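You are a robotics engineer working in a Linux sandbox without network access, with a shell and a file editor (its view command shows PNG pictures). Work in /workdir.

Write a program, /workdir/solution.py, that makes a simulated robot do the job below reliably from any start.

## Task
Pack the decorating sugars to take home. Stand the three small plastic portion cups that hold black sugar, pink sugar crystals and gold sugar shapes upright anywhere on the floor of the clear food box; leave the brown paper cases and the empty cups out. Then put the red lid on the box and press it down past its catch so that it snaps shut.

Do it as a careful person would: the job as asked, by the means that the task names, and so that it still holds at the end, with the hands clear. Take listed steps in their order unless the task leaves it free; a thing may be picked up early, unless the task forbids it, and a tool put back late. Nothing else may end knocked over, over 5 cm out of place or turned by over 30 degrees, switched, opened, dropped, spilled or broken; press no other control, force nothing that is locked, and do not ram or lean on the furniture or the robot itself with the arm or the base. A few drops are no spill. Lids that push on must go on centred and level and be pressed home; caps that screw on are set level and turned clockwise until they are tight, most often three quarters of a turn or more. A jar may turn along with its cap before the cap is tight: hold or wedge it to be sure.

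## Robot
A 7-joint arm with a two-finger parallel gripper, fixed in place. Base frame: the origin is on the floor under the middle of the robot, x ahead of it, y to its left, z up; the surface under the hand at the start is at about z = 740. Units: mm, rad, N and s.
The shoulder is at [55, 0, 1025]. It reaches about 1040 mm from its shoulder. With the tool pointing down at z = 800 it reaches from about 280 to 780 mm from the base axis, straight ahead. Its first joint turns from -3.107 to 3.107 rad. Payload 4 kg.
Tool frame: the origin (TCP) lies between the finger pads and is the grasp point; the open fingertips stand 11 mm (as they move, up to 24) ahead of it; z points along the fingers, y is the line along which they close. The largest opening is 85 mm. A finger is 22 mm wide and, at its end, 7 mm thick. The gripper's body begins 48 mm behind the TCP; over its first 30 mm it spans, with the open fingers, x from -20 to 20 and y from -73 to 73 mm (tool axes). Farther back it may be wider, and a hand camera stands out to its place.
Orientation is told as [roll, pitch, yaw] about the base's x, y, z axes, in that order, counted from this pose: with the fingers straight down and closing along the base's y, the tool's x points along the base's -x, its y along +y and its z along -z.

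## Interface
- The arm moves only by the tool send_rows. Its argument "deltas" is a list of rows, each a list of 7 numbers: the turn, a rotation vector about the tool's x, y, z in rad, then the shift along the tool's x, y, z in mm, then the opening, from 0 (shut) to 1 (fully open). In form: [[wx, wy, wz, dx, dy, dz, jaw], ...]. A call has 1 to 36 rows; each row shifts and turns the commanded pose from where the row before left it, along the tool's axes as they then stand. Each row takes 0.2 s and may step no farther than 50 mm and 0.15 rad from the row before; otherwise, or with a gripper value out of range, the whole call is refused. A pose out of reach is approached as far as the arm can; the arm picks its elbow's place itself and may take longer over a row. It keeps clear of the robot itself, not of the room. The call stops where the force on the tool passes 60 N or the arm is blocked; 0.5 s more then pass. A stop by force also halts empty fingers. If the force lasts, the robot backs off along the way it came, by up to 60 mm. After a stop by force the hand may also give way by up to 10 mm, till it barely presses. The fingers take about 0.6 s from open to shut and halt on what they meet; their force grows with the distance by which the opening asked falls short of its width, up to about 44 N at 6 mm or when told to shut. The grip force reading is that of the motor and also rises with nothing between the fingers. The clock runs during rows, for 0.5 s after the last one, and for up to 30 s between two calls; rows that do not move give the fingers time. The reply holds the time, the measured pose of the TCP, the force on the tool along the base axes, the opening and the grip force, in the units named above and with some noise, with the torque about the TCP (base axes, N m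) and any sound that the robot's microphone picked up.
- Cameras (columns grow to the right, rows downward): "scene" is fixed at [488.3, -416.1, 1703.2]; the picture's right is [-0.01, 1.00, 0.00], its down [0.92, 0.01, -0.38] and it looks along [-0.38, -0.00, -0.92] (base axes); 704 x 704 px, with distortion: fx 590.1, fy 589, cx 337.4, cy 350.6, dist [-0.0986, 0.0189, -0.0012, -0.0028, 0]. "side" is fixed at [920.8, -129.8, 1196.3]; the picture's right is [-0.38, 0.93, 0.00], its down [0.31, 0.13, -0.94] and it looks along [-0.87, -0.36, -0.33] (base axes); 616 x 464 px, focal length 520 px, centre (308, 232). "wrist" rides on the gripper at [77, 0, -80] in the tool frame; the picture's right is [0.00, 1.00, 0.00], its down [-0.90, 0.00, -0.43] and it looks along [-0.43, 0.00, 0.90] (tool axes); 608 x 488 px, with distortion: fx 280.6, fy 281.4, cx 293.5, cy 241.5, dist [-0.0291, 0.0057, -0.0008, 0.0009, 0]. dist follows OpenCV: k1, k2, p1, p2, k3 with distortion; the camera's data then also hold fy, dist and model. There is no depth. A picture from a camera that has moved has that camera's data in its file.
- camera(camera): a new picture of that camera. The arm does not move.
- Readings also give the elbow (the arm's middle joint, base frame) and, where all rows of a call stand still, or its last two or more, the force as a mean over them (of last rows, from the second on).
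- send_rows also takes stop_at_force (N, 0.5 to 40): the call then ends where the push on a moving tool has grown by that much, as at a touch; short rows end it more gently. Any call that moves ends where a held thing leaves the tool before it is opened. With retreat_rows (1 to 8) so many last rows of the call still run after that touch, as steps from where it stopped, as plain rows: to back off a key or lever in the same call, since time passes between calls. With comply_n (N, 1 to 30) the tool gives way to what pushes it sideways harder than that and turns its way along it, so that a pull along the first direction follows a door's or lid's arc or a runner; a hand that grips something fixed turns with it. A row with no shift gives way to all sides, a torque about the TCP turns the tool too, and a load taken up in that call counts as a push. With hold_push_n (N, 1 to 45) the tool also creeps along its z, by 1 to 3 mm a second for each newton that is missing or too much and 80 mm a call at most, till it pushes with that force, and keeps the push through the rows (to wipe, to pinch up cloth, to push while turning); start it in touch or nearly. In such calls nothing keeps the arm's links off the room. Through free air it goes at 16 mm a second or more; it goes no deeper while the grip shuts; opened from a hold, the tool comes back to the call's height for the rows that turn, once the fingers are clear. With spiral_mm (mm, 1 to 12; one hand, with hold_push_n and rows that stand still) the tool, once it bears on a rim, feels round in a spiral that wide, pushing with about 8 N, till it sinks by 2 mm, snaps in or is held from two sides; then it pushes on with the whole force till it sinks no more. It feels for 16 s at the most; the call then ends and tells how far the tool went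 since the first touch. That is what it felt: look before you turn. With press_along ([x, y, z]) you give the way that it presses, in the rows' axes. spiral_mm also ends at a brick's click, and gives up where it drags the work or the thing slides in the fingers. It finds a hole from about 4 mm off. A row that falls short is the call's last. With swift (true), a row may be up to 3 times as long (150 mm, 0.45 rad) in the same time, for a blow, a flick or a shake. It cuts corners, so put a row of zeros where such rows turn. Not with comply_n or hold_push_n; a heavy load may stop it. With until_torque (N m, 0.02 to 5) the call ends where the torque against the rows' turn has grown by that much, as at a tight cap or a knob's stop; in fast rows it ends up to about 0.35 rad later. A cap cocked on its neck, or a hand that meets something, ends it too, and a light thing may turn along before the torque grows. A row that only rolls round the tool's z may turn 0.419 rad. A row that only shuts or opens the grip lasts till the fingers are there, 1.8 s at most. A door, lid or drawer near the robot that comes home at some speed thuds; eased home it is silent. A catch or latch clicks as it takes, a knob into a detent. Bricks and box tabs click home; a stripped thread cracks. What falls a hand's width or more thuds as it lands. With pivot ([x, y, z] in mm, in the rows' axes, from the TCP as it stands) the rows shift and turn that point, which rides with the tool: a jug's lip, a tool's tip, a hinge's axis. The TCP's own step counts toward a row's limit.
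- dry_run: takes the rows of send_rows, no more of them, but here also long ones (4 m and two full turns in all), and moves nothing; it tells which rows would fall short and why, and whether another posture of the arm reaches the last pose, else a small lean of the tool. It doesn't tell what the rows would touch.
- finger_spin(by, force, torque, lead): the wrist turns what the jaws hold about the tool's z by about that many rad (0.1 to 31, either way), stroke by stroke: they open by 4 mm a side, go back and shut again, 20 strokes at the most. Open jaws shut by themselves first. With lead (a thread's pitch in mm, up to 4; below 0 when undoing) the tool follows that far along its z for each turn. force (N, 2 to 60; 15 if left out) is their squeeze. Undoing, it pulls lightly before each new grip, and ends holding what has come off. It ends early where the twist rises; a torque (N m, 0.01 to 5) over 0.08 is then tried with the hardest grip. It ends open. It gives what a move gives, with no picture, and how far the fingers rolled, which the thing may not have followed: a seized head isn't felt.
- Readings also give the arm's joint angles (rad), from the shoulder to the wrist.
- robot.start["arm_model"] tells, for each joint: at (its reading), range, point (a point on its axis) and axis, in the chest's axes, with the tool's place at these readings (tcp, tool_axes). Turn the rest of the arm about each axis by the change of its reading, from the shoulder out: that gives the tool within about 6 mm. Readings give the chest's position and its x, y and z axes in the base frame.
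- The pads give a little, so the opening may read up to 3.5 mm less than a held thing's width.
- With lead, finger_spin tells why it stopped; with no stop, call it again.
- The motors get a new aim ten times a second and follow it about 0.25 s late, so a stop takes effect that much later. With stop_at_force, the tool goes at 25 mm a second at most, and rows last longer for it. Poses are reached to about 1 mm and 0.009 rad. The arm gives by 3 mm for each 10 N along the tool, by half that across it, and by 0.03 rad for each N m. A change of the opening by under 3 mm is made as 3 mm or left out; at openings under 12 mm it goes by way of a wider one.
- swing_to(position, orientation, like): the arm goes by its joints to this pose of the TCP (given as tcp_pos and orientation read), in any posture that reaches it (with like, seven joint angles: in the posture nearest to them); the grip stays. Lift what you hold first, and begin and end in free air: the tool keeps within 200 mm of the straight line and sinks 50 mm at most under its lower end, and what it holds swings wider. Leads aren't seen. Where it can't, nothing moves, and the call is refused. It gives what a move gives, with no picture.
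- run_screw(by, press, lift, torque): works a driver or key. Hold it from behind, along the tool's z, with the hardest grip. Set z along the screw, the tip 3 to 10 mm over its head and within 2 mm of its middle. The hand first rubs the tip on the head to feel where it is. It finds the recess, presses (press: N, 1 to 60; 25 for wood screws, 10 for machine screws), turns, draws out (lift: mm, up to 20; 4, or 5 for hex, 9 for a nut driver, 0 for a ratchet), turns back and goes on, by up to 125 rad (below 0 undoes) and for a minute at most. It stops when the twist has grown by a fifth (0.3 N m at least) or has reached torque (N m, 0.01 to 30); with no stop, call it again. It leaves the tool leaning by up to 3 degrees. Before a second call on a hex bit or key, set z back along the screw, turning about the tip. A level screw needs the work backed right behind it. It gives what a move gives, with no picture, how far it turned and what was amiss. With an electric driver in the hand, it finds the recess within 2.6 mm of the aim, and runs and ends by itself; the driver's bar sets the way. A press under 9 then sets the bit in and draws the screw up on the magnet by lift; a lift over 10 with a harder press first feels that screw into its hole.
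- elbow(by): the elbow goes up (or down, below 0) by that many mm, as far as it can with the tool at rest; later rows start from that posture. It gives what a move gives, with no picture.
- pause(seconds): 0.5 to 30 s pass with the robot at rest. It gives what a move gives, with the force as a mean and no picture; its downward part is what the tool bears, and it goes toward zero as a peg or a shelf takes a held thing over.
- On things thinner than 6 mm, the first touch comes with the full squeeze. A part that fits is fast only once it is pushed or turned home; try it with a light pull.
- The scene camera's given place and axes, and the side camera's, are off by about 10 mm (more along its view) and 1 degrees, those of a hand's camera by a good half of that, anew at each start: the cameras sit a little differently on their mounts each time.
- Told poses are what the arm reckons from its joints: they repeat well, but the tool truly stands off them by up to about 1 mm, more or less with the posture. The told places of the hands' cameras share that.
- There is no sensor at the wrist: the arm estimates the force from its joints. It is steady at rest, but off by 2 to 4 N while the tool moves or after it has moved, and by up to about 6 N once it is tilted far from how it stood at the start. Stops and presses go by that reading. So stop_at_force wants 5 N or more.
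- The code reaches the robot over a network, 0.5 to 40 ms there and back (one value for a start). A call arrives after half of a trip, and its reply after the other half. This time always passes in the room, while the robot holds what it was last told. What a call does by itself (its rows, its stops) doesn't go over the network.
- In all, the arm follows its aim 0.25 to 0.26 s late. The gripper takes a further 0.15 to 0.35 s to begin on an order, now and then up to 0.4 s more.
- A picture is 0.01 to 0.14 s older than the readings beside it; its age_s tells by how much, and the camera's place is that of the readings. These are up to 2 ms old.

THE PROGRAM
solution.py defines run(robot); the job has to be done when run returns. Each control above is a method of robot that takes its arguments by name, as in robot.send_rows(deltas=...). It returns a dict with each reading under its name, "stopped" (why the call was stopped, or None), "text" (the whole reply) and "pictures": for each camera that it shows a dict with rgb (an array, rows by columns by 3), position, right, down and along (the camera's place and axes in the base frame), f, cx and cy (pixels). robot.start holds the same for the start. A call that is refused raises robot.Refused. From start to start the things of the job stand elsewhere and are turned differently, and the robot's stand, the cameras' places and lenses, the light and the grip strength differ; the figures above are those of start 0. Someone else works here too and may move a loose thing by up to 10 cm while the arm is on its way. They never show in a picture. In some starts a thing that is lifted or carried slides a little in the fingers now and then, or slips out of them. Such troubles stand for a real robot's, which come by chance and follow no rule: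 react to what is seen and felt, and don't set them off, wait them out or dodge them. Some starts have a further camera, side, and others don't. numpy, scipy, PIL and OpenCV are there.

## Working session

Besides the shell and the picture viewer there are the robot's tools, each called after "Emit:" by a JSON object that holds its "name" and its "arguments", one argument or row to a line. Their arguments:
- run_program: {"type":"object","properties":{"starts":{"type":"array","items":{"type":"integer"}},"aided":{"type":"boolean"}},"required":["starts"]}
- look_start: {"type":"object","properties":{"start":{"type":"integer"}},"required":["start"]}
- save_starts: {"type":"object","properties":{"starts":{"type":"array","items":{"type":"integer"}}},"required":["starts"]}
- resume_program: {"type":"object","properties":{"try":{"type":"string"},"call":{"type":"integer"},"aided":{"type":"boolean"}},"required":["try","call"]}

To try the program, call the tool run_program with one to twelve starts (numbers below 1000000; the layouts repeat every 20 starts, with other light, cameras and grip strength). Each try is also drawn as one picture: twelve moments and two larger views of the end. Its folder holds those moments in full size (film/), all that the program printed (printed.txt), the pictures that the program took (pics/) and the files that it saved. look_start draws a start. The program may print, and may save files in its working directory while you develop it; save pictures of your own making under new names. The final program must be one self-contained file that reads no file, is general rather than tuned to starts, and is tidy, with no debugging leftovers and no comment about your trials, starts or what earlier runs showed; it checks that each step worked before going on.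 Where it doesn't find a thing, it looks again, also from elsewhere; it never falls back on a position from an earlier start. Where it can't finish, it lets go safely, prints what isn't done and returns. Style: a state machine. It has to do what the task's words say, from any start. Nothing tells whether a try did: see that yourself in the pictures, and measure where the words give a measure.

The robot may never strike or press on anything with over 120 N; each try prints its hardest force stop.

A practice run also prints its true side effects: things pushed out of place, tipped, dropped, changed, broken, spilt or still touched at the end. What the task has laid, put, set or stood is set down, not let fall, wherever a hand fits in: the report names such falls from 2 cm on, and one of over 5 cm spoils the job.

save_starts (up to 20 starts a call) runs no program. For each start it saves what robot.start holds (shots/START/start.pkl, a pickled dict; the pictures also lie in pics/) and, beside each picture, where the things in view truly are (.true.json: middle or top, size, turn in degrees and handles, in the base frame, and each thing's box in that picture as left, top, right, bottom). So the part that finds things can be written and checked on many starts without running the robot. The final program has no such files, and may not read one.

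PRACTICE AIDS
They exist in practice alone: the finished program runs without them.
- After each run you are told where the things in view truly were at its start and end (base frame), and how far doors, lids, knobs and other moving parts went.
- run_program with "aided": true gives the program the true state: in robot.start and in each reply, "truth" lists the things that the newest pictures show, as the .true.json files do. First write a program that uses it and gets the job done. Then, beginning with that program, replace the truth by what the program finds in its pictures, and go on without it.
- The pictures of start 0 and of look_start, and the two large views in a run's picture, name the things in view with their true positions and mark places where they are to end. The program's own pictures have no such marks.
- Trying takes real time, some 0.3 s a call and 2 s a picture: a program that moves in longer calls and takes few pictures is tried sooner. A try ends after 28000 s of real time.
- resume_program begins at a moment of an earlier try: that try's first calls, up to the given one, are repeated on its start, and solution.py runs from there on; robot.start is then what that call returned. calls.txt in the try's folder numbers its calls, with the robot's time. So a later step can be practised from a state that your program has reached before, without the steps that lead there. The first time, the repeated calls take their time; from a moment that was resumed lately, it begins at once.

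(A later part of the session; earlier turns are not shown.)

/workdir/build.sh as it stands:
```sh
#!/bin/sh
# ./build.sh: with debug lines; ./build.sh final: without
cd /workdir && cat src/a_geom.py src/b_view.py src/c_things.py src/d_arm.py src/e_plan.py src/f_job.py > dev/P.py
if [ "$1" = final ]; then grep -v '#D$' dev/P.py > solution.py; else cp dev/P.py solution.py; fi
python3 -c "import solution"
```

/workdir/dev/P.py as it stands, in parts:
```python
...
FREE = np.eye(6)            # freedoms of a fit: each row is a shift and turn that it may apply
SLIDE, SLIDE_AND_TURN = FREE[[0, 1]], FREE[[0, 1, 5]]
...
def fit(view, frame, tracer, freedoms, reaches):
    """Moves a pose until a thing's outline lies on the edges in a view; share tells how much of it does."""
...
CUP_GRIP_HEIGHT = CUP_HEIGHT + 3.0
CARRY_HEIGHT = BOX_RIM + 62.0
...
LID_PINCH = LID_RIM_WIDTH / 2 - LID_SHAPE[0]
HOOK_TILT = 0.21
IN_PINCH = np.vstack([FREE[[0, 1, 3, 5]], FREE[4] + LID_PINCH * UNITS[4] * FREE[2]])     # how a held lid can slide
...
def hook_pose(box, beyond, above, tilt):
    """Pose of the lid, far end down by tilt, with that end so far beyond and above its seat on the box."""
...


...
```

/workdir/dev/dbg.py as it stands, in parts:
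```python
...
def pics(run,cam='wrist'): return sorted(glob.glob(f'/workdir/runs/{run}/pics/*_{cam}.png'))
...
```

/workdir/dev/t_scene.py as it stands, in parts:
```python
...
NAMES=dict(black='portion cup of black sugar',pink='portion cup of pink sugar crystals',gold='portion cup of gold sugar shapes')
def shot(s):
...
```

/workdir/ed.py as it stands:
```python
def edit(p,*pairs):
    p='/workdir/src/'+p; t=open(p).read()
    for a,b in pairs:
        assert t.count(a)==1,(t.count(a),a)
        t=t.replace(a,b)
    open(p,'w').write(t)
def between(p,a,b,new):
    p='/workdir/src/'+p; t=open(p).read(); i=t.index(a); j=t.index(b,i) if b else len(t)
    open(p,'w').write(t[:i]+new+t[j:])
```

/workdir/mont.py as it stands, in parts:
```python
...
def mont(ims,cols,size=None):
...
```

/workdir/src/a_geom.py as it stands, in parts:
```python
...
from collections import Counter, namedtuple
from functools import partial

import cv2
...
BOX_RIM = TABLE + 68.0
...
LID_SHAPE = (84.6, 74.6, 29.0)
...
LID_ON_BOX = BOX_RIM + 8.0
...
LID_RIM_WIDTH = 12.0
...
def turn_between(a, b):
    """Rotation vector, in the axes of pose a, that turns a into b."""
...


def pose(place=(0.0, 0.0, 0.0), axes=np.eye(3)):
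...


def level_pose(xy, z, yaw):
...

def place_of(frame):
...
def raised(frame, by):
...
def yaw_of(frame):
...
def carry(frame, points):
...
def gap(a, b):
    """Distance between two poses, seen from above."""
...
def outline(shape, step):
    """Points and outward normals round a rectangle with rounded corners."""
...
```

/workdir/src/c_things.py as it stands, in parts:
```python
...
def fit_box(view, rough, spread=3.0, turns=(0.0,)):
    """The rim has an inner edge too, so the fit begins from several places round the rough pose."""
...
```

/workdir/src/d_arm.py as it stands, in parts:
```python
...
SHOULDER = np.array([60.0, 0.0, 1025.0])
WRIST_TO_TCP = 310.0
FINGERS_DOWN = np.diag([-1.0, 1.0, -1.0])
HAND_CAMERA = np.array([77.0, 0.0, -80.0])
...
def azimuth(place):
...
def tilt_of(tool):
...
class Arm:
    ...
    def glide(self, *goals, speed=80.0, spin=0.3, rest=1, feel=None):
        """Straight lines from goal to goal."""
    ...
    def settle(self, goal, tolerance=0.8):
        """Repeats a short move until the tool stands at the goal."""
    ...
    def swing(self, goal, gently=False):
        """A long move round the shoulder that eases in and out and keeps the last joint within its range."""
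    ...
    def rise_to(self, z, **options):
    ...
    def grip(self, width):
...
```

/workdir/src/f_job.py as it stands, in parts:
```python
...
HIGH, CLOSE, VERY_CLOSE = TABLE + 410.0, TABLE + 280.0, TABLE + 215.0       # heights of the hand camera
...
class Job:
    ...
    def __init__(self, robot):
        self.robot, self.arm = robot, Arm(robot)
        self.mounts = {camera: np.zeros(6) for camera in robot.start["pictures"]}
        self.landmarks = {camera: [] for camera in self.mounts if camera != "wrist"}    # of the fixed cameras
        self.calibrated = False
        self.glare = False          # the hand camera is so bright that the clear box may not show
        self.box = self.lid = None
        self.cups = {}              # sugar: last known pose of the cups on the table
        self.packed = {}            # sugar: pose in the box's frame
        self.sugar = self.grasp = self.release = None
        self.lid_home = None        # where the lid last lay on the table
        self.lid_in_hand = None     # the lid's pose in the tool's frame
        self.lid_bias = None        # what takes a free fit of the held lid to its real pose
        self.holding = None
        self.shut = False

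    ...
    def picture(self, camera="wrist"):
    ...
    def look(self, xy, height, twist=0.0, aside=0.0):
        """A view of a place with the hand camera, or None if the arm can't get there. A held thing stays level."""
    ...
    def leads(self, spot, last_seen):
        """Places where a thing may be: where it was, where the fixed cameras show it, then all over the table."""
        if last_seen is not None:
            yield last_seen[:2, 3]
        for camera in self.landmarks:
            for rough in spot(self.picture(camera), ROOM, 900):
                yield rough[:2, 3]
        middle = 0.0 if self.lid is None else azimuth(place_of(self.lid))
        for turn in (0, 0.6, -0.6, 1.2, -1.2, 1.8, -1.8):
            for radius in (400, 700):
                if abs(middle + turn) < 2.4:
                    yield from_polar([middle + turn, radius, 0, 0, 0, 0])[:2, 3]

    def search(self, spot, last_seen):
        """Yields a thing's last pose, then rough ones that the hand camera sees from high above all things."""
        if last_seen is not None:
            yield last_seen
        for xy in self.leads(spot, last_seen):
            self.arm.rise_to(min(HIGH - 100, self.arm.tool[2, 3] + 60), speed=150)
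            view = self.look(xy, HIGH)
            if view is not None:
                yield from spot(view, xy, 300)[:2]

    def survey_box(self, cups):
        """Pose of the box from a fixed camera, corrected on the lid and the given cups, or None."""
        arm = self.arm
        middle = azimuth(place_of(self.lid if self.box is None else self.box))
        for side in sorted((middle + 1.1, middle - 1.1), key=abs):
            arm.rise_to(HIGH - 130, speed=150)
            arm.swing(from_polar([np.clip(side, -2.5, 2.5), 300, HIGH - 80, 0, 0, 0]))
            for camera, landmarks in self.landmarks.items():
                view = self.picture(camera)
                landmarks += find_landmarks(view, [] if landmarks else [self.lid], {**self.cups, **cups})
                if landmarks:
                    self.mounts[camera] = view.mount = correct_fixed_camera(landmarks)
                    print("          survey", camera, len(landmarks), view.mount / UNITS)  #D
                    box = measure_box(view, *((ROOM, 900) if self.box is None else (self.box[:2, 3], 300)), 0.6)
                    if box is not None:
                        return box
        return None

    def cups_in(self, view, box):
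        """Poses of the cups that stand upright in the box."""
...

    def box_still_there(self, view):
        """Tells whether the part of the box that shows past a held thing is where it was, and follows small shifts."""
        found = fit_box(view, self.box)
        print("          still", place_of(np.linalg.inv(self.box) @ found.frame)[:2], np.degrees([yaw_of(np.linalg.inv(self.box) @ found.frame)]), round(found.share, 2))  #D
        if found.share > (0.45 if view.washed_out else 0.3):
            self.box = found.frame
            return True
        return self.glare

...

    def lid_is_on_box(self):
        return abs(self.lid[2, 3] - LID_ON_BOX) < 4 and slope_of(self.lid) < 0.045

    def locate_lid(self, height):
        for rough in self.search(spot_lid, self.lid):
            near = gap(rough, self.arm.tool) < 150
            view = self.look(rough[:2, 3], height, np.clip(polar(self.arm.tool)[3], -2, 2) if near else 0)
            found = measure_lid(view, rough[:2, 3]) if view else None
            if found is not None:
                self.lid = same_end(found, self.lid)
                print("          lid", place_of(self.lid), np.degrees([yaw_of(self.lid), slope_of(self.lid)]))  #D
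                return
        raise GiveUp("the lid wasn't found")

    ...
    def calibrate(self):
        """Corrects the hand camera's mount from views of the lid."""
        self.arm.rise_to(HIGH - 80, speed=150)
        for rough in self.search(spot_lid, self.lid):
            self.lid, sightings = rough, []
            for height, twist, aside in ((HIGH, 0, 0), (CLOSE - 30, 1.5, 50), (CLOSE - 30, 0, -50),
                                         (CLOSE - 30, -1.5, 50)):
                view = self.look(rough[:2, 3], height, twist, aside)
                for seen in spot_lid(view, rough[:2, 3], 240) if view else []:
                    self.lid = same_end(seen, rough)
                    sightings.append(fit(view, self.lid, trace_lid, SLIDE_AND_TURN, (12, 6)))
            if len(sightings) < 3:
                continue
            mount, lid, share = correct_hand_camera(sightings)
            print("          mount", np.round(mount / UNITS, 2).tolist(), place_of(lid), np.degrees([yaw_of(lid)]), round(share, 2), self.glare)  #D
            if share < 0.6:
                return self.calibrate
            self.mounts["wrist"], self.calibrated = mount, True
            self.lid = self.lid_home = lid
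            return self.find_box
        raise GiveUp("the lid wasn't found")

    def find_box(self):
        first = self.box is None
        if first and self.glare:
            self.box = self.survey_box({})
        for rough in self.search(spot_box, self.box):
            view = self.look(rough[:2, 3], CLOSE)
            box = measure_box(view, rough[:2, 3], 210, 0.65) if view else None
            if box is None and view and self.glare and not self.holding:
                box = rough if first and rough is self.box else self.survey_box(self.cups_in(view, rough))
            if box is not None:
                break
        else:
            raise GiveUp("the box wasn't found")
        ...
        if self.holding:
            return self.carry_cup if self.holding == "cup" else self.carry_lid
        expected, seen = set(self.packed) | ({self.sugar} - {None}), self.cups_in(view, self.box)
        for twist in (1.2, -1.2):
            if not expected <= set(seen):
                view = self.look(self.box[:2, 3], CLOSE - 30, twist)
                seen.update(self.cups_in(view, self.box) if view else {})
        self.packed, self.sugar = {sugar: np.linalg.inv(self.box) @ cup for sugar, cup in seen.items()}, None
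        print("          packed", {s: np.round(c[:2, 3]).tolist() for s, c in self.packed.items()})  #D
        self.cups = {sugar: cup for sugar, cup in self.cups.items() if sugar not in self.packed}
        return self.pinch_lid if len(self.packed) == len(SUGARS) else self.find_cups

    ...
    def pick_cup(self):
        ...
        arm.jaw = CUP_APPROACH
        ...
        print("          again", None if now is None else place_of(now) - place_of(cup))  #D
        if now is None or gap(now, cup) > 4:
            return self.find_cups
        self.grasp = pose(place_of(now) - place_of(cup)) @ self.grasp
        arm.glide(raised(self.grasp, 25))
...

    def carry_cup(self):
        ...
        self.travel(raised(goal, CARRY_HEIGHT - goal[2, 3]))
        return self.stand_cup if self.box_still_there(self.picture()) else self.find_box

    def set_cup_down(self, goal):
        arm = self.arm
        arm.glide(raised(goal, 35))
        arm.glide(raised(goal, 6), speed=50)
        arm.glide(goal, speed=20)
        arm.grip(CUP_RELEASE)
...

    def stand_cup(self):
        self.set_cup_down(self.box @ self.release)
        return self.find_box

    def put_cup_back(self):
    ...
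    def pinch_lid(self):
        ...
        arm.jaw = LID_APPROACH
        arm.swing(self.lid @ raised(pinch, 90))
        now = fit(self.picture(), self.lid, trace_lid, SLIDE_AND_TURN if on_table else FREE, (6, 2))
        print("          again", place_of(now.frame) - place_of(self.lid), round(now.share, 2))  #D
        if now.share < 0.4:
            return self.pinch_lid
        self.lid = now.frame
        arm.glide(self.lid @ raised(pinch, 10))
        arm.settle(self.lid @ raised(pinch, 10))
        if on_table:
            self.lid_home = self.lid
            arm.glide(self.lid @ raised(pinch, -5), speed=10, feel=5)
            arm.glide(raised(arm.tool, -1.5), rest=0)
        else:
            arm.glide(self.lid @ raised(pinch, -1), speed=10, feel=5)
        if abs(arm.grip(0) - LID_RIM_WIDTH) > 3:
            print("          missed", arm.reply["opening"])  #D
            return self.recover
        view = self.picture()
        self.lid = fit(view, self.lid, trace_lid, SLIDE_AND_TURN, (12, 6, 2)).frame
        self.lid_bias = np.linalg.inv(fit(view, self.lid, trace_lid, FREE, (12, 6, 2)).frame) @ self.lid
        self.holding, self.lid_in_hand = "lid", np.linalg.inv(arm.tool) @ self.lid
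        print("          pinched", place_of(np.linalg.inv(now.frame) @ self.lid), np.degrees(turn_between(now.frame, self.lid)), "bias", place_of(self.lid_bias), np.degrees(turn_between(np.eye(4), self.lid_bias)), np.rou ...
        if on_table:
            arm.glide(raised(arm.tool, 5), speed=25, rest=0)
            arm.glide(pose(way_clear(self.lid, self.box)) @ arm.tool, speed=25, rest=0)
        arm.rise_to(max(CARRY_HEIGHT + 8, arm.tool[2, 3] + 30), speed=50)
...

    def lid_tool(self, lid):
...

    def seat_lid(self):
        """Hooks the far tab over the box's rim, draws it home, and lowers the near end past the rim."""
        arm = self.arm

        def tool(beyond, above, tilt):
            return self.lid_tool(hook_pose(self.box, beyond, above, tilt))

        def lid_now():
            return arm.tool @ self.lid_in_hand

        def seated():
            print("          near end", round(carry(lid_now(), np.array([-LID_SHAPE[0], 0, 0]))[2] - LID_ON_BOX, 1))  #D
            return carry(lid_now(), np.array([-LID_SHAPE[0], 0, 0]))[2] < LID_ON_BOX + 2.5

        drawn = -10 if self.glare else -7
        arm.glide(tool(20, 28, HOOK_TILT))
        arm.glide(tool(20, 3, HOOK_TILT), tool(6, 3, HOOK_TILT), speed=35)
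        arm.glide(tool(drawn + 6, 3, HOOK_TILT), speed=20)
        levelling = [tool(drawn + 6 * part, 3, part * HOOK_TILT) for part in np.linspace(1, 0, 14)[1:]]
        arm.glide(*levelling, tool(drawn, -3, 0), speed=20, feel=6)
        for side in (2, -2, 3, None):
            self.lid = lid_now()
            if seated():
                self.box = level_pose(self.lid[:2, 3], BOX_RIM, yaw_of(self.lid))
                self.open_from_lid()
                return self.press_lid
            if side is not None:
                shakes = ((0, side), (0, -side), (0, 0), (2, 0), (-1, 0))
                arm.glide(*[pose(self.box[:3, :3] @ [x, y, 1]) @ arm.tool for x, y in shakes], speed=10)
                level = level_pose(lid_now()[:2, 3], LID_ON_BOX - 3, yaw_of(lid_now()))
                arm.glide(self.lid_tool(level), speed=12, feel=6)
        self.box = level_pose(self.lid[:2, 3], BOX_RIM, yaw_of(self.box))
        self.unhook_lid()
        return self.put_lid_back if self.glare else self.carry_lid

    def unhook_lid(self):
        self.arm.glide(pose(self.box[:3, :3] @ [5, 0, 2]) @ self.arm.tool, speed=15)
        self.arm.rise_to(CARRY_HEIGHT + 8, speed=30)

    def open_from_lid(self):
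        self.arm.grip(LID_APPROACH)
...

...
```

Emit:
{"name": "run_program", "arguments": {
  "starts": [104],
  "aided": true
}}

```text
start 104: the program ran to its end; ended at 1 s after 2 calls; force stops 0; side effects: none; picture: runs/024_start104/film.png
truly, at the start (base frame, mm): portion cup of black sugar middle [417.0, 697.0, 755.0], turned 180.0 degrees; box top [442.0, 321.0, 744.0], turned -112.0 degrees; portion cup of pink sugar crystals middle [378.0, 725.0, 755.0], turned 180.0 degrees; portion cup of gold sugar shapes middle [230.0, 719.0, 755.0], turned 73.0 degrees; take-home box middle [442.0, 321.0, 774.0], turned -112.0 degrees; teaspoon middle [-185.0, 380.0, 747.0], turned -90.0 degrees; teaspoon middle [-221.0, 362.0, 747.0], turned -92.0 degrees; teaspoon middle [-257.0, 384.0, 747.0], turned -94.0 degrees; side plate middle [-290.0, 580.0, 750.0], turned 180.0 degrees; lid middle [160.0, 380.0, 758.0], turned 180.0 degrees; pan of yellow food paint middle [-147.0, 728.0, 747.0], turned -155.0 degrees; wiping cloth middle [163.0, 592.0, 741.0], its own corners [[252.0, 676.0, 742.0], [84.0, 681.0, 742.0], [76.0, 513.0, 741.0], [245.0, 508.0, 741.0]], 100% lying open; pan of teal food paint middle [0.0, 734.0, 747.0], turned 168.0 degrees; pan of pink food paint middle [-82.0, 760.0, 747.0], turned -172.0 degrees
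truly, at the end (base frame, mm): portion cup of black sugar middle [417.0, 697.0, 755.0], turned 180.0 degrees; box top [442.0, 321.0, 744.0], turned -112.0 degrees; portion cup of pink sugar crystals middle [378.0, 725.0, 755.0], turned 180.0 degrees; portion cup of gold sugar shapes middle [230.0, 719.0, 755.0], turned 73.0 degrees; take-home box middle [442.0, 321.0, 774.0], turned -112.0 degrees; teaspoon middle [-185.0, 380.0, 747.0], turned -90.0 degrees; teaspoon middle [-221.0, 362.0, 747.0], turned -92.0 degrees; teaspoon middle [-257.0, 384.0, 747.0], turned -94.0 degrees; side plate middle [-290.0, 580.0, 750.0], turned 180.0 degrees; lid middle [160.0, 380.0, 758.0], turned 180.0 degrees; pan of yellow food paint middle [-147.0, 728.0, 747.0], turned -155.0 degrees; wiping cloth middle [163.0, 592.0, 741.0], its own corners [[252.0, 676.0, 742.0], [84.0, 681.0, 742.0], [76.0, 513.0, 741.0], [245.0, 508.0, 741.0]], 100% lying open; pan of teal food paint middle [0.0, 734.0, 747.0], turned 168.0 degrees; pan of pink food paint middle [-82.0, 760.0, 747.0], turned -172.0 degrees
clock: 0.0
tcp_pos: [-87.4, 451.5, 1016.2]
orientation: [0.0, 0.0, -0.002]
force: [0.0, 0.0, 0.0]
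moment: [0.0, 0.0, 0.0]
opening: 85.2
finger_force: 0.1
joint angles: [1.628, 0.454, -0.4, 1.408, 0.178, 1.314, 1.103]
elbow: [54.9, 181.9, 1403.8]
chest position: [-0.1, -0.1, 1024.6]
chest axes: [[1.0, -0.0004, 0.0], [0.0004, 1.0, 0.0], [0.0, 0.0, 1.0]]
every row is in reach
clock: 0.9
tcp_pos: [-87.7, 451.6, 1025.0]
orientation: [0.004, 0.002, -0.002]
force: [-0.3, -0.1, 0.9]
moment: [0.05, 0.0, -0.11]
opening: 85.2
finger_force: 0.1
joint angles: [1.625, 0.447, -0.407, 1.389, 0.178, 1.337, 1.103]
elbow: [55.9, 180.1, 1405.0]
joints allow a turn about the tool's z of: [0.0, -2.618]
chest position: [-0.1, -0.1, 1024.6]
chest axes: [[1.0, 0.0, 0.0], [0.0, 1.0, 0.0], [0.0, 0.0, 1.0]]
stops so far: 1
stopped in row 2: the arm was blocked (arm near the robot's body); the commanded pose is now the measured one
```

View /workdir/v/a.png

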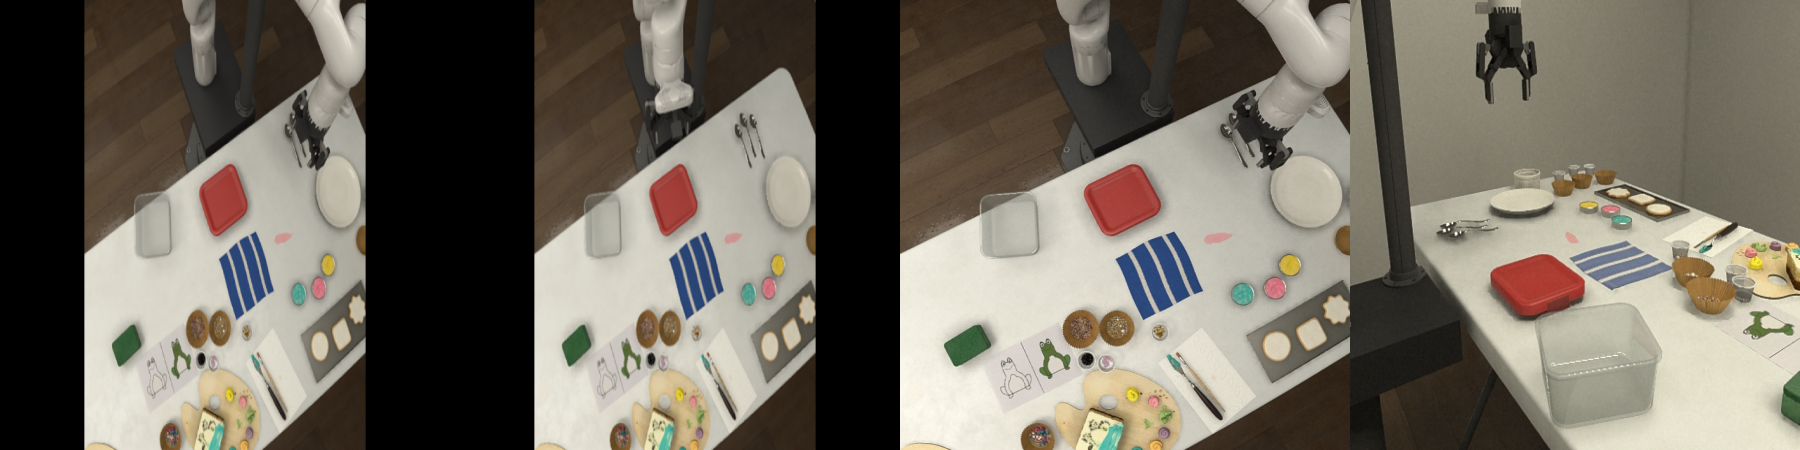

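```bash
cd /workdir && cat > a.py <<'E'
from ed import *
edit('a_geom.py',("from functools import partial\n","from contextlib import suppress\nfrom functools import partial\n"))
edit('d_arm.py',("WRIST_TO_TCP = 310.0\n","SWEEP = (-2.4, 1.6)         # azimuths in which the arm stays clear of the robot's own mast\nWRIST_TO_TCP = 310.0\n"))
edit('f_job.py',
('''        self.lid_bias = None        # what takes a free fit of the held lid to its real pose
''',''),
('''        self.sugar = self.grasp = self.release = None
''','''        self.sugar = self.grasp = self.release = None
        self.doubted = None         # a cup that didn't show from just above it
'''),
("if abs(middle + turn) < 2.4:","if SWEEP[0] < middle + turn < SWEEP[1]:"),
("np.clip(side, -2.5, 2.5)","np.clip(side, *SWEEP)"),
('''            self.arm.rise_to(min(HIGH - 100, self.arm.tool[2, 3] + 60), speed=150)
''','''            with suppress(Stopped):
                self.arm.rise_to(min(HIGH - 100, self.arm.tool[2, 3] + 70), speed=150)
'''),
('''        self.arm.rise_to(HIGH - 80, speed=150)
        for rough in self.search(spot_lid, self.lid):
            self.lid, sightings''','''        for rough in self.search(spot_lid, self.lid):
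            self.lid, sightings'''),
('''        expected, seen = set(self.packed) | ({self.sugar} - {None}), self.cups_in(view, self.box)
        for twist in (1.2, -1.2):
            if not expected <= set(seen):
                view = self.look(self.box[:2, 3], CLOSE - 30, twist)
                seen.update(self.cups_in(view, self.box) if view else {})
        self.packed, self.sugar = {sugar: np.linalg.inv(self.box) @ cup for sugar, cup in seen.items()}, None
        print("          packed", {s: np.round(c[:2, 3]).tolist() for s, c in self.packed.items()})  #D
''','''        seen = self.cups_in(view, self.box)
        for twist in (1.2, -1.2):
            if not set(self.packed) <= set(seen):
                view = self.look(self.box[:2, 3], VERY_CLOSE + 20, twist)
                seen.update(self.cups_in(view, self.box) if view else {})
        seen = {sugar: np.linalg.inv(self.box) @ cup for sugar, cup in seen.items()}
        self.packed = {**self.packed, **seen} if self.glare else seen
        print("          packed", *[f"{s} {c[:2, 3].round()}" for s, c in seen.items()])  #D
'''),
('''        if now is None or gap(now, cup) > 4:
            return self.find_cups
''','''        if now is None and self.doubted is not None and gap(cup, self.doubted) < 3:
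            now = cup
        if now is None or gap(now, cup) > 4:
            self.doubted = cup
            return self.find_cups
'''),
('''        return self.stand_cup if self.box_still_there(self.picture()) else self.find_box
''','''        return self.stand_cup
'''),
('''        arm.glide(raised(goal, 35))
        arm.glide(raised(goal, 6), speed=50)
''','''        arm.glide(raised(goal, 6), speed=50)
'''),
('''        self.set_cup_down(self.box @ self.release)
        return self.find_box
''','''        """Lowers the cup in stages, each time making sure that the box is still under it."""
        for height in (CARRY_HEIGHT, BOX_RIM + CUP_GRIP_HEIGHT + 8, BOX_RIM + 8):
            goal = self.box @ self.release
            self.arm.glide(raised(goal, height - goal[2, 3]))
            if not self.box_still_there(self.picture(), follow=height > BOX_RIM + 10):
                self.arm.rise_to(CARRY_HEIGHT)
                return self.find_box
        self.set_cup_down(self.box @ self.release)
        self.packed[self.sugar] = pose(place_of(self.release))
        return self.find_box
'''))
between('f_job.py','    def box_still_there(','    def lid_is_on_box(','''    def box_still_there(self, view, follow=True):
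        """Tells whether the part of the box that shows past a held thing is where it was, and follows small shifts."""
        found = fit_box(view, self.box)
        print("          still", place_of(np.linalg.inv(self.box) @ found.frame)[:2], np.degrees([yaw_of(np.linalg.inv(self.box) @ found.frame)]), round(found.share, 2))  #D
        if follow and found.share > 0.42:
            self.box = found.frame
        return found.share > (0.3 if follow else 0.0) or self.glare

    def lid_still_held(self, view):
        """Tells whether the lid sits well in the fingers, and follows small slides."""
        expected = self.arm.tool @ self.lid_in_hand
        found = fit(view, expected, trace_lid, IN_PINCH, (24, 12, 6, 2))
        rim = outline(LID_SHAPE, 20.0)[0]
        print("          held", place_of(np.linalg.inv(expected) @ found.frame), np.degrees(turn_between(expected, found.frame)), round(found.share, 2))  #D
        if found.share > 0.25 and np.linalg.norm(carry(found.frame, rim) - carry(expected, rim), axis=1).max() > 2:
            self.lid_in_hand = np.linalg.inv(self.arm.tool) @ found.frame
        return found.share > 0.25 and tilt_of(self.lid_in_hand) < 0.15

''')
between('f_job.py','        arm.swing(self.lid @ raised(pinch, 90))','        if on_table:\n            arm.glide(raised(arm.tool, 5)','''        arm.swing(self.lid @ raised(pinch, 90))
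        now = fit(self.picture(), self.lid, trace_lid, SLIDE_AND_TURN if on_table else FREE, (6, 2))
        print("          again", place_of(now.frame) - place_of(self.lid), round(now.share, 2))  #D
        if now.share < 0.5:
            return self.pinch_lid
        self.lid = now.frame
        arm.glide(self.lid @ raised(pinch, 14))
        arm.settle(self.lid @ raised(pinch, 14))
        now = fit(self.picture(), self.lid, trace_lid, SLIDE_AND_TURN, (8, 2))
        print("          again", place_of(now.frame) - place_of(self.lid), round(now.share, 2))  #D
        if now.share < 0.25 or gap(now.frame, self.lid) > 3:
            return self.recover
        if on_table:
            self.lid_home = self.lid
            arm.glide(self.lid @ raised(pinch, -5), speed=10, feel=5)
            arm.glide(raised(arm.tool, -1.5), rest=0)
        else:
            arm.glide(self.lid @ raised(pinch, -1), speed=10, feel=5)
        width = arm.grip(0)
        now = fit(self.picture(), self.lid, trace_lid, SLIDE_AND_TURN, (12, 6, 2))
        print("          pinched", width, place_of(np.linalg.inv(self.lid) @ now.frame), np.degrees(turn_between(self.lid, now.frame)), round(now.share, 2), np.round(arm.tool[2, 3], 1))  #D
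        if abs(width - LID_RIM_WIDTH) > 3 or now.share < 0.25:
            return self.recover
        self.holding, self.lid, self.lid_in_hand = "lid", now.frame, np.linalg.inv(arm.tool) @ now.frame
''')
between('f_job.py','    def seat_lid(','    def open_from_lid(','''    def seat_lid(self):
        """Hooks the far tab over the box's rim, draws it home, and lowers the near end past the rim."""
        arm = self.arm

        def tool(beyond, above, tilt):
            return self.lid_tool(hook_pose(self.box, beyond, above, tilt))

        drawn = -10 if self.glare else -7
        way_in = [tool(20, 28, HOOK_TILT), tool(20, 3, HOOK_TILT), tool(drawn + 6, 3, HOOK_TILT)]
        arm.glide(way_in[0])
        arm.glide(way_in[1], tool(6, 3, HOOK_TILT), speed=35)
        arm.glide(way_in[2], speed=20)
        levelling = [tool(drawn + 6 * part, 3, part * HOOK_TILT) for part in np.linspace(1, 0, 14)[1:]]
        touched = arm.glide(*levelling, tool(drawn, -6, 0), speed=20, feel=6)
        for side in (2, -2, 3, None):
            self.lid = arm.tool @ self.lid_in_hand
            too_high = carry(self.lid, np.array([LID_PINCH, 0, 0]))[2] - LID_ON_BOX
            print("          near end", touched, round(too_high, 1), arm.reply["force"])  #D
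            if touched and too_high < 4:
                self.box = level_pose(self.lid[:2, 3], BOX_RIM, yaw_of(self.lid))
                self.open_from_lid()
                return self.press_lid
            if not touched or too_high > 13 or side is None:
                break
            touched = self.shake_lid_in(side)
        arm.glide(raised(arm.tool, 3), *reversed(way_in), speed=30)
        return self.put_lid_back if self.glare else self.find_box

    def shake_lid_in(self, side):
        """Slides the lid to and fro to bring its skirt off the rim, then lowers it till it touches."""
        arm = self.arm
        shakes = ((0, side), (0, -side), (0, 0), (2, 0), (-1, 0))
        arm.glide(*[pose(self.box[:3, :3] @ [x, y, 1.5]) @ arm.tool for x, y in shakes], speed=10)
        lid = arm.tool @ self.lid_in_hand
        return arm.glide(self.lid_tool(level_pose(lid[:2, 3], LID_ON_BOX - 6, yaw_of(lid))), speed=12, feel=6)

''')
E
python3 a.py; ./build.sh; cat > a.py <<'E'
import sys; sys.path.insert(0,'dev')
from t_scene import *
for s in range(20):
    d,T=shot(s); print(s,[round(float(azimuth(T[n]['centre'])),1) for n in ['take-home box',*NAMES.values(),'lid'] if n in T],end='  ')
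E
python3 a.py
```

```text
0 [-1.7, -1.4, -1.1, -1.1]  1 [-0.1, -0.1, -0.0, 0.3]  2 [0.3, -0.0, 0.2, 0.4]  3 [-0.6, -0.1, -0.0, 0.2]  4 [0.7, 1.1, 1.2, 1.3, 1.3]  5 [-0.3, 0.0, 0.1, 0.2, 0.6]  6 [-0.5, -0.1, -0.0, 0.0]  7 [-0.2, -0.3, -0.0, 0.1, 0.5]  8 [-0.1, -0.0, 0.0, 0.1, 0.6]  9 [-0.1, -0.1, -0.0, 0.0, 0.6]  10 [-0.0, -0.1, -0.0, 0.1]  11 [-0.0, -0.1, -0.0, 0.2]  12 [-1.5, -1.4, -1.1, -1.1, -0.9]  13 [-0.2, -0.1, -0.0, 0.2, 0.5]  14 [-0.7, -0.1, -0.0, 0.0]  15 [0.9, 1.2, 1.3, 1.4, 1.6]  16 [0.2, 0.3, 0.5, 0.6, 0.9]  17 [-0.5, 0.2, 0.0, 0.1]  18 [-0.1, -0.0, 0.0, 0.1]  19 [0.2, -0.2, 0.1, 0.2, 0.6]  
```

Emit:
{"name": "run_program", "arguments": {
  "starts": [100,101,5,6]
}}

```text
start 100: the program ran to its end; ended at 187 s after 143 calls; force stops 0; side effects: none; picture: runs/025_start100/film.png
truly, at the start (base frame, mm): portion cup of black sugar middle [148.0, -702.0, 755.0], turned -158.0 degrees; box top [1.0, -515.0, 744.0], turned 123.0 degrees; portion cup of pink sugar crystals middle [387.0, -709.0, 755.0], turned 45.0 degrees; portion cup of gold sugar shapes middle [425.0, -684.0, 755.0], turned 45.0 degrees; take-home box middle [1.0, -515.0, 774.0], turned 123.0 degrees; lid middle [297.0, -311.0, 758.0], turned 45.0 degrees; baking case of rainbow sprinkles middle [301.0, -651.0, 755.0], turned 45.0 degrees; baking case of sugar pearls middle [385.0, -622.0, 755.0], turned 45.0 degrees; wiping cloth middle [445.0, -463.0, 741.0], its own corners [[441.0, -586.0, 742.0], [564.0, -470.0, 742.0], [450.0, -346.0, 741.0], [327.0, -461.0, 741.0]], 100% lying open; table sponge middle [51.0, -779.0, 756.0]; frog pattern card middle [216.0, -782.0, 740.0], its own corners [[188.0, -907.0, 740.0], [341.0, -755.0, 740.0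], [243.0, -656.0, 740.0], [90.0, -808.0, 740.0]], 100% lying open
truly, at the end (base frame, mm): portion cup of black sugar middle [15.0, -490.0, 759.0], turned 137.0 degrees; box top [-1.0, -513.0, 744.0], turned 124.0 degrees; portion cup of pink sugar crystals middle [-29.0, -518.0, 759.0], turned 14.0 degrees; portion cup of gold sugar shapes middle [18.0, -545.0, 759.0], turned 50.0 degrees; take-home box middle [-1.0, -513.0, 774.0], turned 124.0 degrees; lid middle [-1.0, -513.0, 806.0], turned -56.0 degrees; table sponge middle [51.0, -779.0, 756.0]; baking case of rainbow sprinkles middle [301.0, -651.0, 755.0], turned 45.0 degrees; frog pattern card middle [216.0, -782.0, 740.0], its own corners [[188.0, -907.0, 740.0], [341.0, -755.0, 740.0], [243.0, -656.0, 740.0], [90.0, -808.0, 740.0]], 100% lying open; baking case of sugar pearls middle [385.0, -622.0, 755.0], turned 45.0 degrees
   0.0 s  calibrate
          mount [2.19, 0.33, -11.17, -0.66, 0.06, 0.65] [ 296.  -312.3  767. ] [45.] 0.99 False
  17.6 s  find_box
          box [  -0.6 -515.9  808. ] [123.1] 0.88
          packed
  27.0 s  find_cups
          grasp black 9.6 0.05
  33.8 s  pick_cup
          again [-0.  -0.3  0. ]
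          grip 40.5 1.2
          in hand 0.51
  43.2 s  carry_cup
  47.4 s  stand_cup
          still [-0.6  0.1] [-0.] 0.52
          still [0.1 0.1] [-0.] 0.57
          still [-0.3  0.3] [0.] 0.45
  57.8 s  find_box
          box [  -0.6 -515.9  808. ] [123.1] 0.82
          packed black [-10.  26.]
  60.3 s  find_cups
          grasp pink 5.9 0.45
  69.6 s  pick_cup
          again [-0.   0.5  0. ]
          grip 40.7 2.1
          in hand 0.44
  80.7 s  carry_cup
  86.7 s  stand_cup
          still [-0.7  0.6] [0.1] 0.43
          still [0. 0.] [-0.] 0.38
          still [-0.5  0.5] [-0.1] 0.34
  97.5 s  find_box
          box [  -0.6 -515.8  808. ] [123.1] 0.88
          packed black [-10.  26.] pink [-11. -26.]
 100.0 s  find_cups
          grasp gold 8.0 0.25
 103.9 s  pick_cup
          again [0.2 0.4 0. ]
          grip 40.7 1.4
          in hand 0.48
 113.7 s  carry_cup
 119.2 s  stand_cup
          still [ 0.2 -0.4] [-0.] 0.7
          still [ 0.1 -0.1] [-0.1] 0.46
          still [ 0.1 -0.6] [0.1] 0.36
 129.6 s  find_box
          box [  -0.6 -515.8  808. ] [123.1] 0.88
          packed black [-10.  26.] pink [-11. -26.] gold [38. -2.]
 131.7 s  pinch_lid
          lid [ 295.9 -312.3  767. ] [45.  0.]
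          again [-0.1 -0.1  0. ] 0.88
          again [-0.4  0.   0. ] 0.65
          pinched 12.0 [-1.4 -0.2  0. ] [ 0.  0. -0.] 0.52 787.3
          held [-0.   0.3  0.3] [-0.7 -0.2  0.2] 0.56
 149.4 s  carry_lid
          held [ 1.  -0.1  0.4] [-0.9 -0.3  0.1] 0.56
          still [ 0.4 -0.6] [0.] 0.48
 155.0 s  seat_lid
          near end True 0.1 [0.2, 0.7, 2.6]
 166.1 s  press_lid
          lid [  -2.3 -513.3  816. ] [-56.4   0.1]
          touch -0.3
          pressed True 25.5 -1.8
 185.4 s  check_lid
          lid [  -2.5 -513.3  814.9] [-56.4   0.2]
Done: the three cups are in the box and its lid has snapped shut.

start 101: the program ran to its end; ended at 181 s after 143 calls; force stops 0; side effects: none; picture: runs/025_start101/film.png
truly, at the start (base frame, mm): portion cup of black sugar middle [647.0, -67.0, 755.0], turned 90.0 degrees; box top [327.0, -37.0, 744.0], turned -49.0 degrees; portion cup of pink sugar crystals middle [675.0, -27.0, 755.0], turned 90.0 degrees; portion cup of gold sugar shapes middle [674.0, 182.0, 755.0], turned -172.0 degrees; take-home box middle [327.0, -37.0, 774.0], turned -49.0 degrees; wiping cloth middle [542.0, 188.0, 741.0], its own corners [[626.0, 98.0, 742.0], [631.0, 267.0, 742.0], [463.0, 274.0, 741.0], [458.0, 105.0, 741.0]], 100% lying open; lid middle [330.0, 190.0, 758.0], turned 90.0 degrees; pan of teal food paint middle [684.0, 350.0, 747.0], turned 78.0 degrees; baking case of sugar pearls middle [612.0, 33.0, 755.0], turned 90.0 degrees; pan of pink food paint middle [710.0, 432.0, 747.0], turned 98.0 degrees; pan of yellow food paint middle [678.0, 497.0, 747.0], turned 115.0 degrees; baking case of rainbow sprinkles middle [574.0, -47.0, 755.0], turned 90.0 degrees; teaspoon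 middle [330.0, 535.0, 747.0], turned -180.0 degrees
truly, at the end (base frame, mm): portion cup of black sugar middle [312.0, -58.0, 759.0], turned 107.0 degrees; box top [332.0, -43.0, 744.0], turned -49.0 degrees; portion cup of pink sugar crystals middle [343.0, -19.0, 759.0], turned 70.0 degrees; portion cup of gold sugar shapes middle [360.0, -75.0, 759.0], turned 123.0 degrees; take-home box middle [332.0, -43.0, 774.0], turned -49.0 degrees; lid middle [332.0, -43.0, 806.0], turned 131.0 degrees; baking case of rainbow sprinkles middle [574.0, -47.0, 755.0], turned 90.0 degrees; table sponge middle [487.0, -315.0, 756.0]; frog pattern card middle [605.0, -200.0, 740.0], its own corners [[675.0, -308.0, 740.0], [676.0, -92.0, 740.0], [536.0, -92.0, 740.0], [535.0, -308.0, 740.0]], 100% lying open; baking case of sugar pearls middle [612.0, 33.0, 755.0], turned 90.0 degrees; wiping cloth middle [542.0, 188.0, 741.0], its own corners [[626.0, 98.0, 742.0], [631.0, 267.0, 742.0], [463.0, 274.0, 741.0], [458.0, 105.0, 741.0]], 100% lying open
   0.0 s  calibrate
          mount [2.7, 3.62, 2.65, -1.19, -0.38, 0.63] [330.4 190.1 767. ] [89.9] 0.98 False
  18.2 s  find_box
          box [327.8 -36.7 808. ] [131.2] 0.98
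          packed
  26.8 s  find_cups
          grasp pink 9.7 0.0
  34.0 s  pick_cup
          again [0.6 0.3 0. ]
          grip 41.1 1.5
          in hand 0.35
  47.2 s  carry_cup
  51.6 s  stand_cup
          still [-0.1  0.5] [0.] 0.82
          still [-0.3 -0.3] [-0.] 0.76
          still [0.3 0. ] [0.1] 0.69
  62.2 s  find_box
          box [327.6 -36.7 808. ] [131.3] 0.98
          packed pink [-10.  24.]
  64.3 s  find_cups
          grasp black 9.9 0.0
  67.4 s  pick_cup
          again [0.5 0.2 0. ]
          grip 40.8 1.5
          in hand 0.55
  77.4 s  carry_cup
  81.8 s  stand_cup
          still [0.2 0.4] [-0.] 0.85
          still [-0.3 -0.2] [-0.] 0.52
          still [ 0.  -0.3] [0.1] 0.47
  92.1 s  find_box
          box [327.6 -36.7 808. ] [131.3] 0.98
          packed black [ -1. -24.] pink [-10.  24.]
  94.3 s  find_cups
          grasp gold 10.0 0.0
 102.0 s  pick_cup
          again [0.4 0.4 0. ]
          grip 41.1 1.8
          in hand 0.29
 111.8 s  carry_cup
 117.1 s  stand_cup
          still [ 0.6 -0.1] [-0.] 0.72
          still [-0.  -0.4] [0.4] 0.69
          still [-0.3 -0.1] [-0.3] 0.41
 127.7 s  find_box
          box [328.  -36.8 808. ] [131.2] 0.98
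          packed black [ -1. -24.] pink [-10.  24.] gold [43.  1.]
 130.1 s  pinch_lid
          lid [330.4 190.2 767. ] [89.9  0. ]
          again [0.2 0.2 0. ] 0.93
          again [ 0.5 -0.3  0. ] 0.51
          pinched 12.0 [ 0.7 -0.8  0. ] [ 0.   0.  -0.2] 0.4 787.4
          held [-0.   0.3  0.2] [ 0.2 -0.2  0.2] 0.39
 146.8 s  carry_lid
          held [ 0.1  0.  -4.9] [0.2 3.5 0.1] 0.43
          still [ 0.5 -0.4] [0.] 0.49
 149.8 s  seat_lid
          near end True 0.1 [0.7, 0.6, 1.0]
 161.0 s  press_lid
          lid [333.2 -42.1 815.9] [130.9   0.1]
          touch 0.2
          pressed True 32.4 -1.8
 179.4 s  check_lid
          lid [332.1 -43.2 814.8] [130.9   0.2]
Done: the three cups are in the box and its lid has snapped shut.

start 5: the program ran to its end; ended at 208 s after 147 calls; force stops 0; side effects: none; picture: runs/025_start5/film.png
truly, at the start (base frame, mm): portion cup of black sugar middle [797.0, 33.0, 755.0], turned 90.0 degrees; box top [414.0, -93.0, 744.0], turned -17.0 degrees; portion cup of pink sugar crystals middle [825.0, 73.0, 755.0], turned 90.0 degrees; portion cup of gold sugar shapes middle [853.0, 142.0, 755.0], turned -169.0 degrees; take-home box middle [414.0, -93.0, 774.0], turned -17.0 degrees; lid middle [480.0, 290.0, 758.0], turned 90.0 degrees; wiping cloth middle [692.0, 288.0, 741.0], its own corners [[776.0, 198.0, 742.0], [781.0, 367.0, 742.0], [613.0, 374.0, 741.0], [608.0, 205.0, 741.0]], 100% lying open
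truly, at the end (base frame, mm): portion cup of black sugar middle [392.0, -112.0, 759.0], turned -24.0 degrees; box top [406.0, -91.0, 744.0], turned -17.0 degrees; portion cup of pink sugar crystals middle [403.0, -64.0, 759.0], turned 108.0 degrees; portion cup of gold sugar shapes middle [444.0, -105.0, 759.0], turned 163.0 degrees; take-home box middle [406.0, -91.0, 774.0], turned -17.0 degrees; lid middle [406.0, -91.0, 806.0], turned 163.0 degrees; table sponge middle [637.0, -215.0, 756.0]; frog pattern card middle [755.0, -100.0, 740.0], its own corners [[825.0, -208.0, 740.0], [826.0, 8.0, 740.0], [686.0, 8.0, 740.0], [685.0, -208.0, 740.0]], 100% lying open; baking case of rainbow sprinkles middle [724.0, 53.0, 755.0], turned 90.0 degrees
   0.0 s  calibrate
          mount [2.75, 5.53, -3.49, -0.53, 0.83, 0.13] [480.  289.9 767. ] [89.8] 0.96 True
  17.8 s  find_box
          survey scene 1 [ -0.9  -0.  -24.2   1.4   0.1   0.9]
          box [411.2 -93.9 808. ] [162.8] 0.74
          packed
  29.6 s  find_cups
          grasp pink 5.6 0.35
  37.2 s  pick_cup
          again [-0.3 -0.5  0. ]
          grip 41.1 1.5
          in hand 0.41
  47.6 s  carry_cup
  53.0 s  stand_cup
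          still [2.7 2.1] [0.6] 0.14
          still [ 0.8 -0.1] [-2.1] 0.14
          still [2.9 1.6] [0.2] 0.15
  63.3 s  find_box
          survey scene 4 [  6.1 -12.2 -28.    0.3  -0.5   0.3]
          box [414.9 -94.5 808. ] [163.2] 0.91
          packed pink [-13.  27.]
  71.7 s  find_cups
          grasp black 8.8 0.15
  76.7 s  pick_cup
          again [0.1 0.2 0. ]
          grip 40.7 1.3
          in hand 0.57
  86.4 s  carry_cup
  92.6 s  stand_cup
          still [-0.7  1.2] [-0.2] 0.23
          still [-0.7  1.7] [-0.3] 0.2
          still [-0.8  1.1] [-0.] 0.24
 103.1 s  find_box
          survey scene 7 [  6.8 -20.1 -29.   -0.4  -0.6   0.3]
          box [415.  -94.7 808. ] [162.8] 0.78
          packed black [ -9. -24.] pink [-13.  24.]
 111.4 s  find_cups
          grasp gold 7.2 0.35
 118.1 s  pick_cup
          again [-0.1  0.4  0. ]
          grip 40.7 1.0
          in hand 0.49
 128.8 s  carry_cup
 134.7 s  stand_cup
          still [-3.  -3.7] [-2.2] 0.14
          still [3.3 0.3] [-1.1] 0.07
          still [5. 3.] [2.] 0.07
 145.3 s  find_box
          survey scene 10 [  3.7 -15.8 -27.3  -0.   -0.3   0.3]
          box [414.7 -93.5 808. ] [163.2] 0.87
          packed black [ -8. -25.] pink [-12.  25.] gold [39. -2.]
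 151.8 s  pinch_lid
          lid [479.9 289.9 767. ] [89.7  0. ]
          again [ 0.5 -0.3  0. ] 0.95
          again [0.  0.4 0. ] 0.55
          pinched 11.8 [-0.6 -0.2  0. ] [ 0.   0.  -0.1] 0.43 787.1
          held [0.2 0.2 0.4] [-0.4 -0.3  0. ] 0.55
 168.5 s  carry_lid
          held [ 0.1 -0.3  0.4] [ 0.4 -0.3  0. ] 0.54
          still [-0.2  1.3] [0.] 0.36
 174.5 s  seat_lid
          near end True 0.3 [0.9, -0.3, 2.3]
 185.5 s  press_lid
          lid [406.2 -91.1 816.7] [-17.1   0.4]
          touch 0.0
          pressed True 35.2 -1.9
 206.5 s  check_lid
          lid [406.5 -91.2 815.4] [-17.1   0.5]
Done: the three cups are in the box and its lid has snapped shut.

start 6: the program ran to its end; ended at 239 s after 183 calls; force stops 0; side effects: none; picture: runs/025_start6/film.png
truly, at the start (base frame, mm): portion cup of black sugar middle [647.0, -67.0, 755.0], turned 90.0 degrees; box top [317.0, -137.0, 744.0], turned 81.0 degrees; portion cup of pink sugar crystals middle [675.0, -27.0, 755.0], turned 90.0 degrees; portion cup of gold sugar shapes middle [684.0, 17.0, 755.0], turned 90.0 degrees; take-home box middle [317.0, -137.0, 774.0], turned 81.0 degrees; table sponge middle [487.0, -315.0, 756.0]; frog pattern card middle [605.0, -200.0, 740.0], its own corners [[675.0, -308.0, 740.0], [676.0, -92.0, 740.0], [536.0, -92.0, 740.0], [535.0, -308.0, 740.0]], 100% lying open; baking case of rainbow sprinkles middle [574.0, -47.0, 755.0], turned 90.0 degrees; baking case of mixed sprinkles middle [762.0, -251.0, 755.0], turned 90.0 degrees; baking case of sugar pearls middle [612.0, 33.0, 755.0], turned 90.0 degrees
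truly, at the end (base frame, mm): portion cup of black sugar middle [309.0, -185.0, 759.0], turned -19.0 degrees; portion cup of pink sugar crystals middle [342.0, -141.0, 759.0], turned -12.0 degrees; portion cup of gold sugar shapes middle [292.0, -134.0, 759.0], turned 78.0 degrees; take-home box middle [316.0, -147.0, 774.0], turned 80.0 degrees; lid middle [316.0, -147.0, 806.0], turned 80.0 degrees; table sponge middle [487.0, -315.0, 756.0]; baking case of rainbow sprinkles middle [574.0, -47.0, 755.0], turned 90.0 degrees; frog pattern card middle [605.0, -200.0, 740.0], its own corners [[675.0, -308.0, 740.0], [676.0, -92.0, 740.0], [536.0, -92.0, 740.0], [535.0, -308.0, 740.0]], 100% lying open; baking case of sugar pearls middle [612.0, 33.0, 755.0], turned 90.0 degrees
 [0.4 0.5 0. ]
          grip 38.5 16.6
          stopped: stopped in row 2: the held thing left the tool; the commanded pose is now the measured one
  79.2 s  recover
  83.0 s  find_box
          box [ 317.4 -137.9  808. ] [80.1] 0.89
          packed pink [-10.  24.]
  86.6 s  find_cups
          grasp gold 10.0 0.0
  89.7 s  pick_cup
          again [-0.2 -1.   0. ]
          grip 40.0 0.0
          in hand 0.45
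  99.8 s  carry_cup
 105.3 s  stand_cup
          still [-0.3  0.1] [0.1] 0.76
          still [0.5 0.2] [-0.1] 0.66
          still [ 0.3 -0.2] [-0.2] 0.34
 116.3 s  find_box
          box [ 317.2 -137.9  808. ] [80.1] 1.0
          packed pink [-10.  24.] gold [ -9. -26.]
 118.0 s  find_cups
          grasp black 9.9 0.0
 121.2 s  pick_cup
          again [0.3 0.2 0. ]
          grip 40.8 1.2
          in hand 0.48
 131.2 s  carry_cup
 137.0 s  stand_cup
          still [ 0.7 -0.1] [0.1] 0.75
          still [0.3 0.1] [-0.1] 0.69
          still [-0.  -0.2] [-0.2] 0.37
 147.4 s  find_box
          box [ 317.1 -137.7  808. ] [80.1] 0.96
          packed black [39. -0.] pink [-10.  24.] gold [ -9. -26.]
 150.4 s  pinch_lid
          lid [330.5 189.8 767. ] [89.7  0. ]
          again [ 1.1 -0.2  0. ] 0.94
          again [ 0.4 -0.1  0. ] 0.48
          pinched 12.0 [-0.1 -1.3  0. ] [ 0.   0.  -0.4] 0.41 787.5
          stopped: stopped in row 4: the held thing left the tool; the commanded pose is now the measured one
 165.7 s  recover
 168.9 s  pinch_lid
          lid [331.1 191.8 767. ] [89.3  0. ]
          again [ 1.1 -1.   0. ] 0.93
          again [0.5 0.1 0. ] 0.47
          pinched 12.0 [ 0.3 -1.5  0. ] [ 0.   0.  -0.3] 0.39 787.6
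          stopped: stopped in row 6: the held thing left the tool; the commanded pose is now the measured one
 184.9 s  recover
 187.7 s  pinch_lid
          lid [330.4 194.1 767. ] [88.8  0. ]
          again [ 1.5 -0.   0. ] 0.94
          again [ 0.1 -0.3  0. ] 0.48
          pinched 12.0 [ 0.2 -0.6  0. ] [ 0.   0.  -0.2] 0.33 787.5
          held [-0.3 -0.5  0.1] [ 0.8 -0.1  0. ] 0.4
 203.0 s  carry_lid
          held [-0.4 -0.1 -5.2] [0.2 3.8 0.1] 0.45
          still [-0.6 -0.7] [0.1] 0.49
 206.4 s  seat_lid
          near end True 0.6 [-1.0, -0.5, 1.9]
 217.9 s  press_lid
          lid [ 316.5 -148.2  816.6] [80.   0.3]
          touch 0.4
          pressed True 36.4 -1.6
 237.5 s  check_lid
          lid [ 316.3 -148.1  815.3] [80.   0.2]
Done: the three cups are in the box and its lid has snapped shut.
```

```bash
cd /workdir && head -26 runs/025_start6/printed.txt | cut -c1-140; grep -n "" runs/025_start6/calls.txt | sed -n 46,60p | cut -d: -f2 | tr '\n' ';'; cat > a.py <<'E'
import sys; sys.path.insert(0,'dev')
from dbg import *
from P import *
run='025_start6'; F=pics(run)
T=[(k,F[k][-13:-10],np.round(place_of(tool(view(run,k))))) for k in range(len(F))]
ks=[k for k,n,p in T if p[2]<875 and p[0]>500]
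print([(k,n,p) for k,n,p in T if k in ks])
ims=[]
for k in ks[3:8]:
    im=cv2.imread(F[k])[60:400,130:470].copy(); cv2.putText(im,F[k][-13:-10],(10,30),0,1,(0,200,0),2); ims.append(im)
cv2.imwrite('v/a.png',mont(ims,5))
E
python3 a.py
```

```text
   0.0 s  calibrate
          mount [1.58, 5.73, -0.06, 0.59, 0.63, -0.31] [330.3 189.9 767. ] [89.7] 0.98 True
  20.1 s  find_box
          survey scene 1 [ 1.1 -1.2 -0.5 -0.  -0.   1.4]
          box [ 316.3 -137.2  808. ] [80.] 0.63
          box [ 317.2 -137.8  808. ] [80.2] 0.95
          packed
  30.6 s  find_cups
          grasp pink 9.6 0.0
  37.9 s  pick_cup
          again [-0.3  1.3  0. ]
          grip 41.2 1.7
          in hand 0.29
  49.8 s  carry_cup
  55.6 s  stand_cup
          still [-0.1  0.8] [0.1] 0.76
          still [-0.2 -0.5] [-0.2] 0.65
          still [0.  0.5] [0.2] 0.57
  65.9 s  find_box
          box [ 317.4 -138.   808. ] [80.1] 0.93
          packed pink [-10.  24.]
  67.5 s  find_cups
          grasp gold 10.0 0.0
  70.7 s  pick_cup
          again [0.4 0.5 0. ]
          grip 38.5 16.6
46 67.5 s send_rows;47 67.5 s camera;48 70.7 s send_rows;49 70.7 s camera;50 72.7 s send_rows;51 72.7 s camera;52 73.9 s send_rows;53 75.2 s send_rows;54 76.1 s send_rows;55 77.5 s send_rows;56 78.4 s send_rows;57 79.2 s send_rows;58 80.3 s send_rows;59 83.0 s send_rows;60 86.6 s send_rows;[(8, '028', array([592., -64., 858.])), (9, '030', array([675., -29., 823.])), (10, '040', array([675., -27., 869.])), (15, '059', array([593., -61., 860.])), (16, '062', array([684.,  16., 823.])), (18, '076', array([592., -61., 857.])), (19, '079', array([685.,  16., 823.])), (20, '087', array([684.,  15., 869.])), (25, '106', array([592., -62., 858.])), (26, '108', array([647., -68., 823.])), (27, '117', array([646., -68.,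 870.]))]
```

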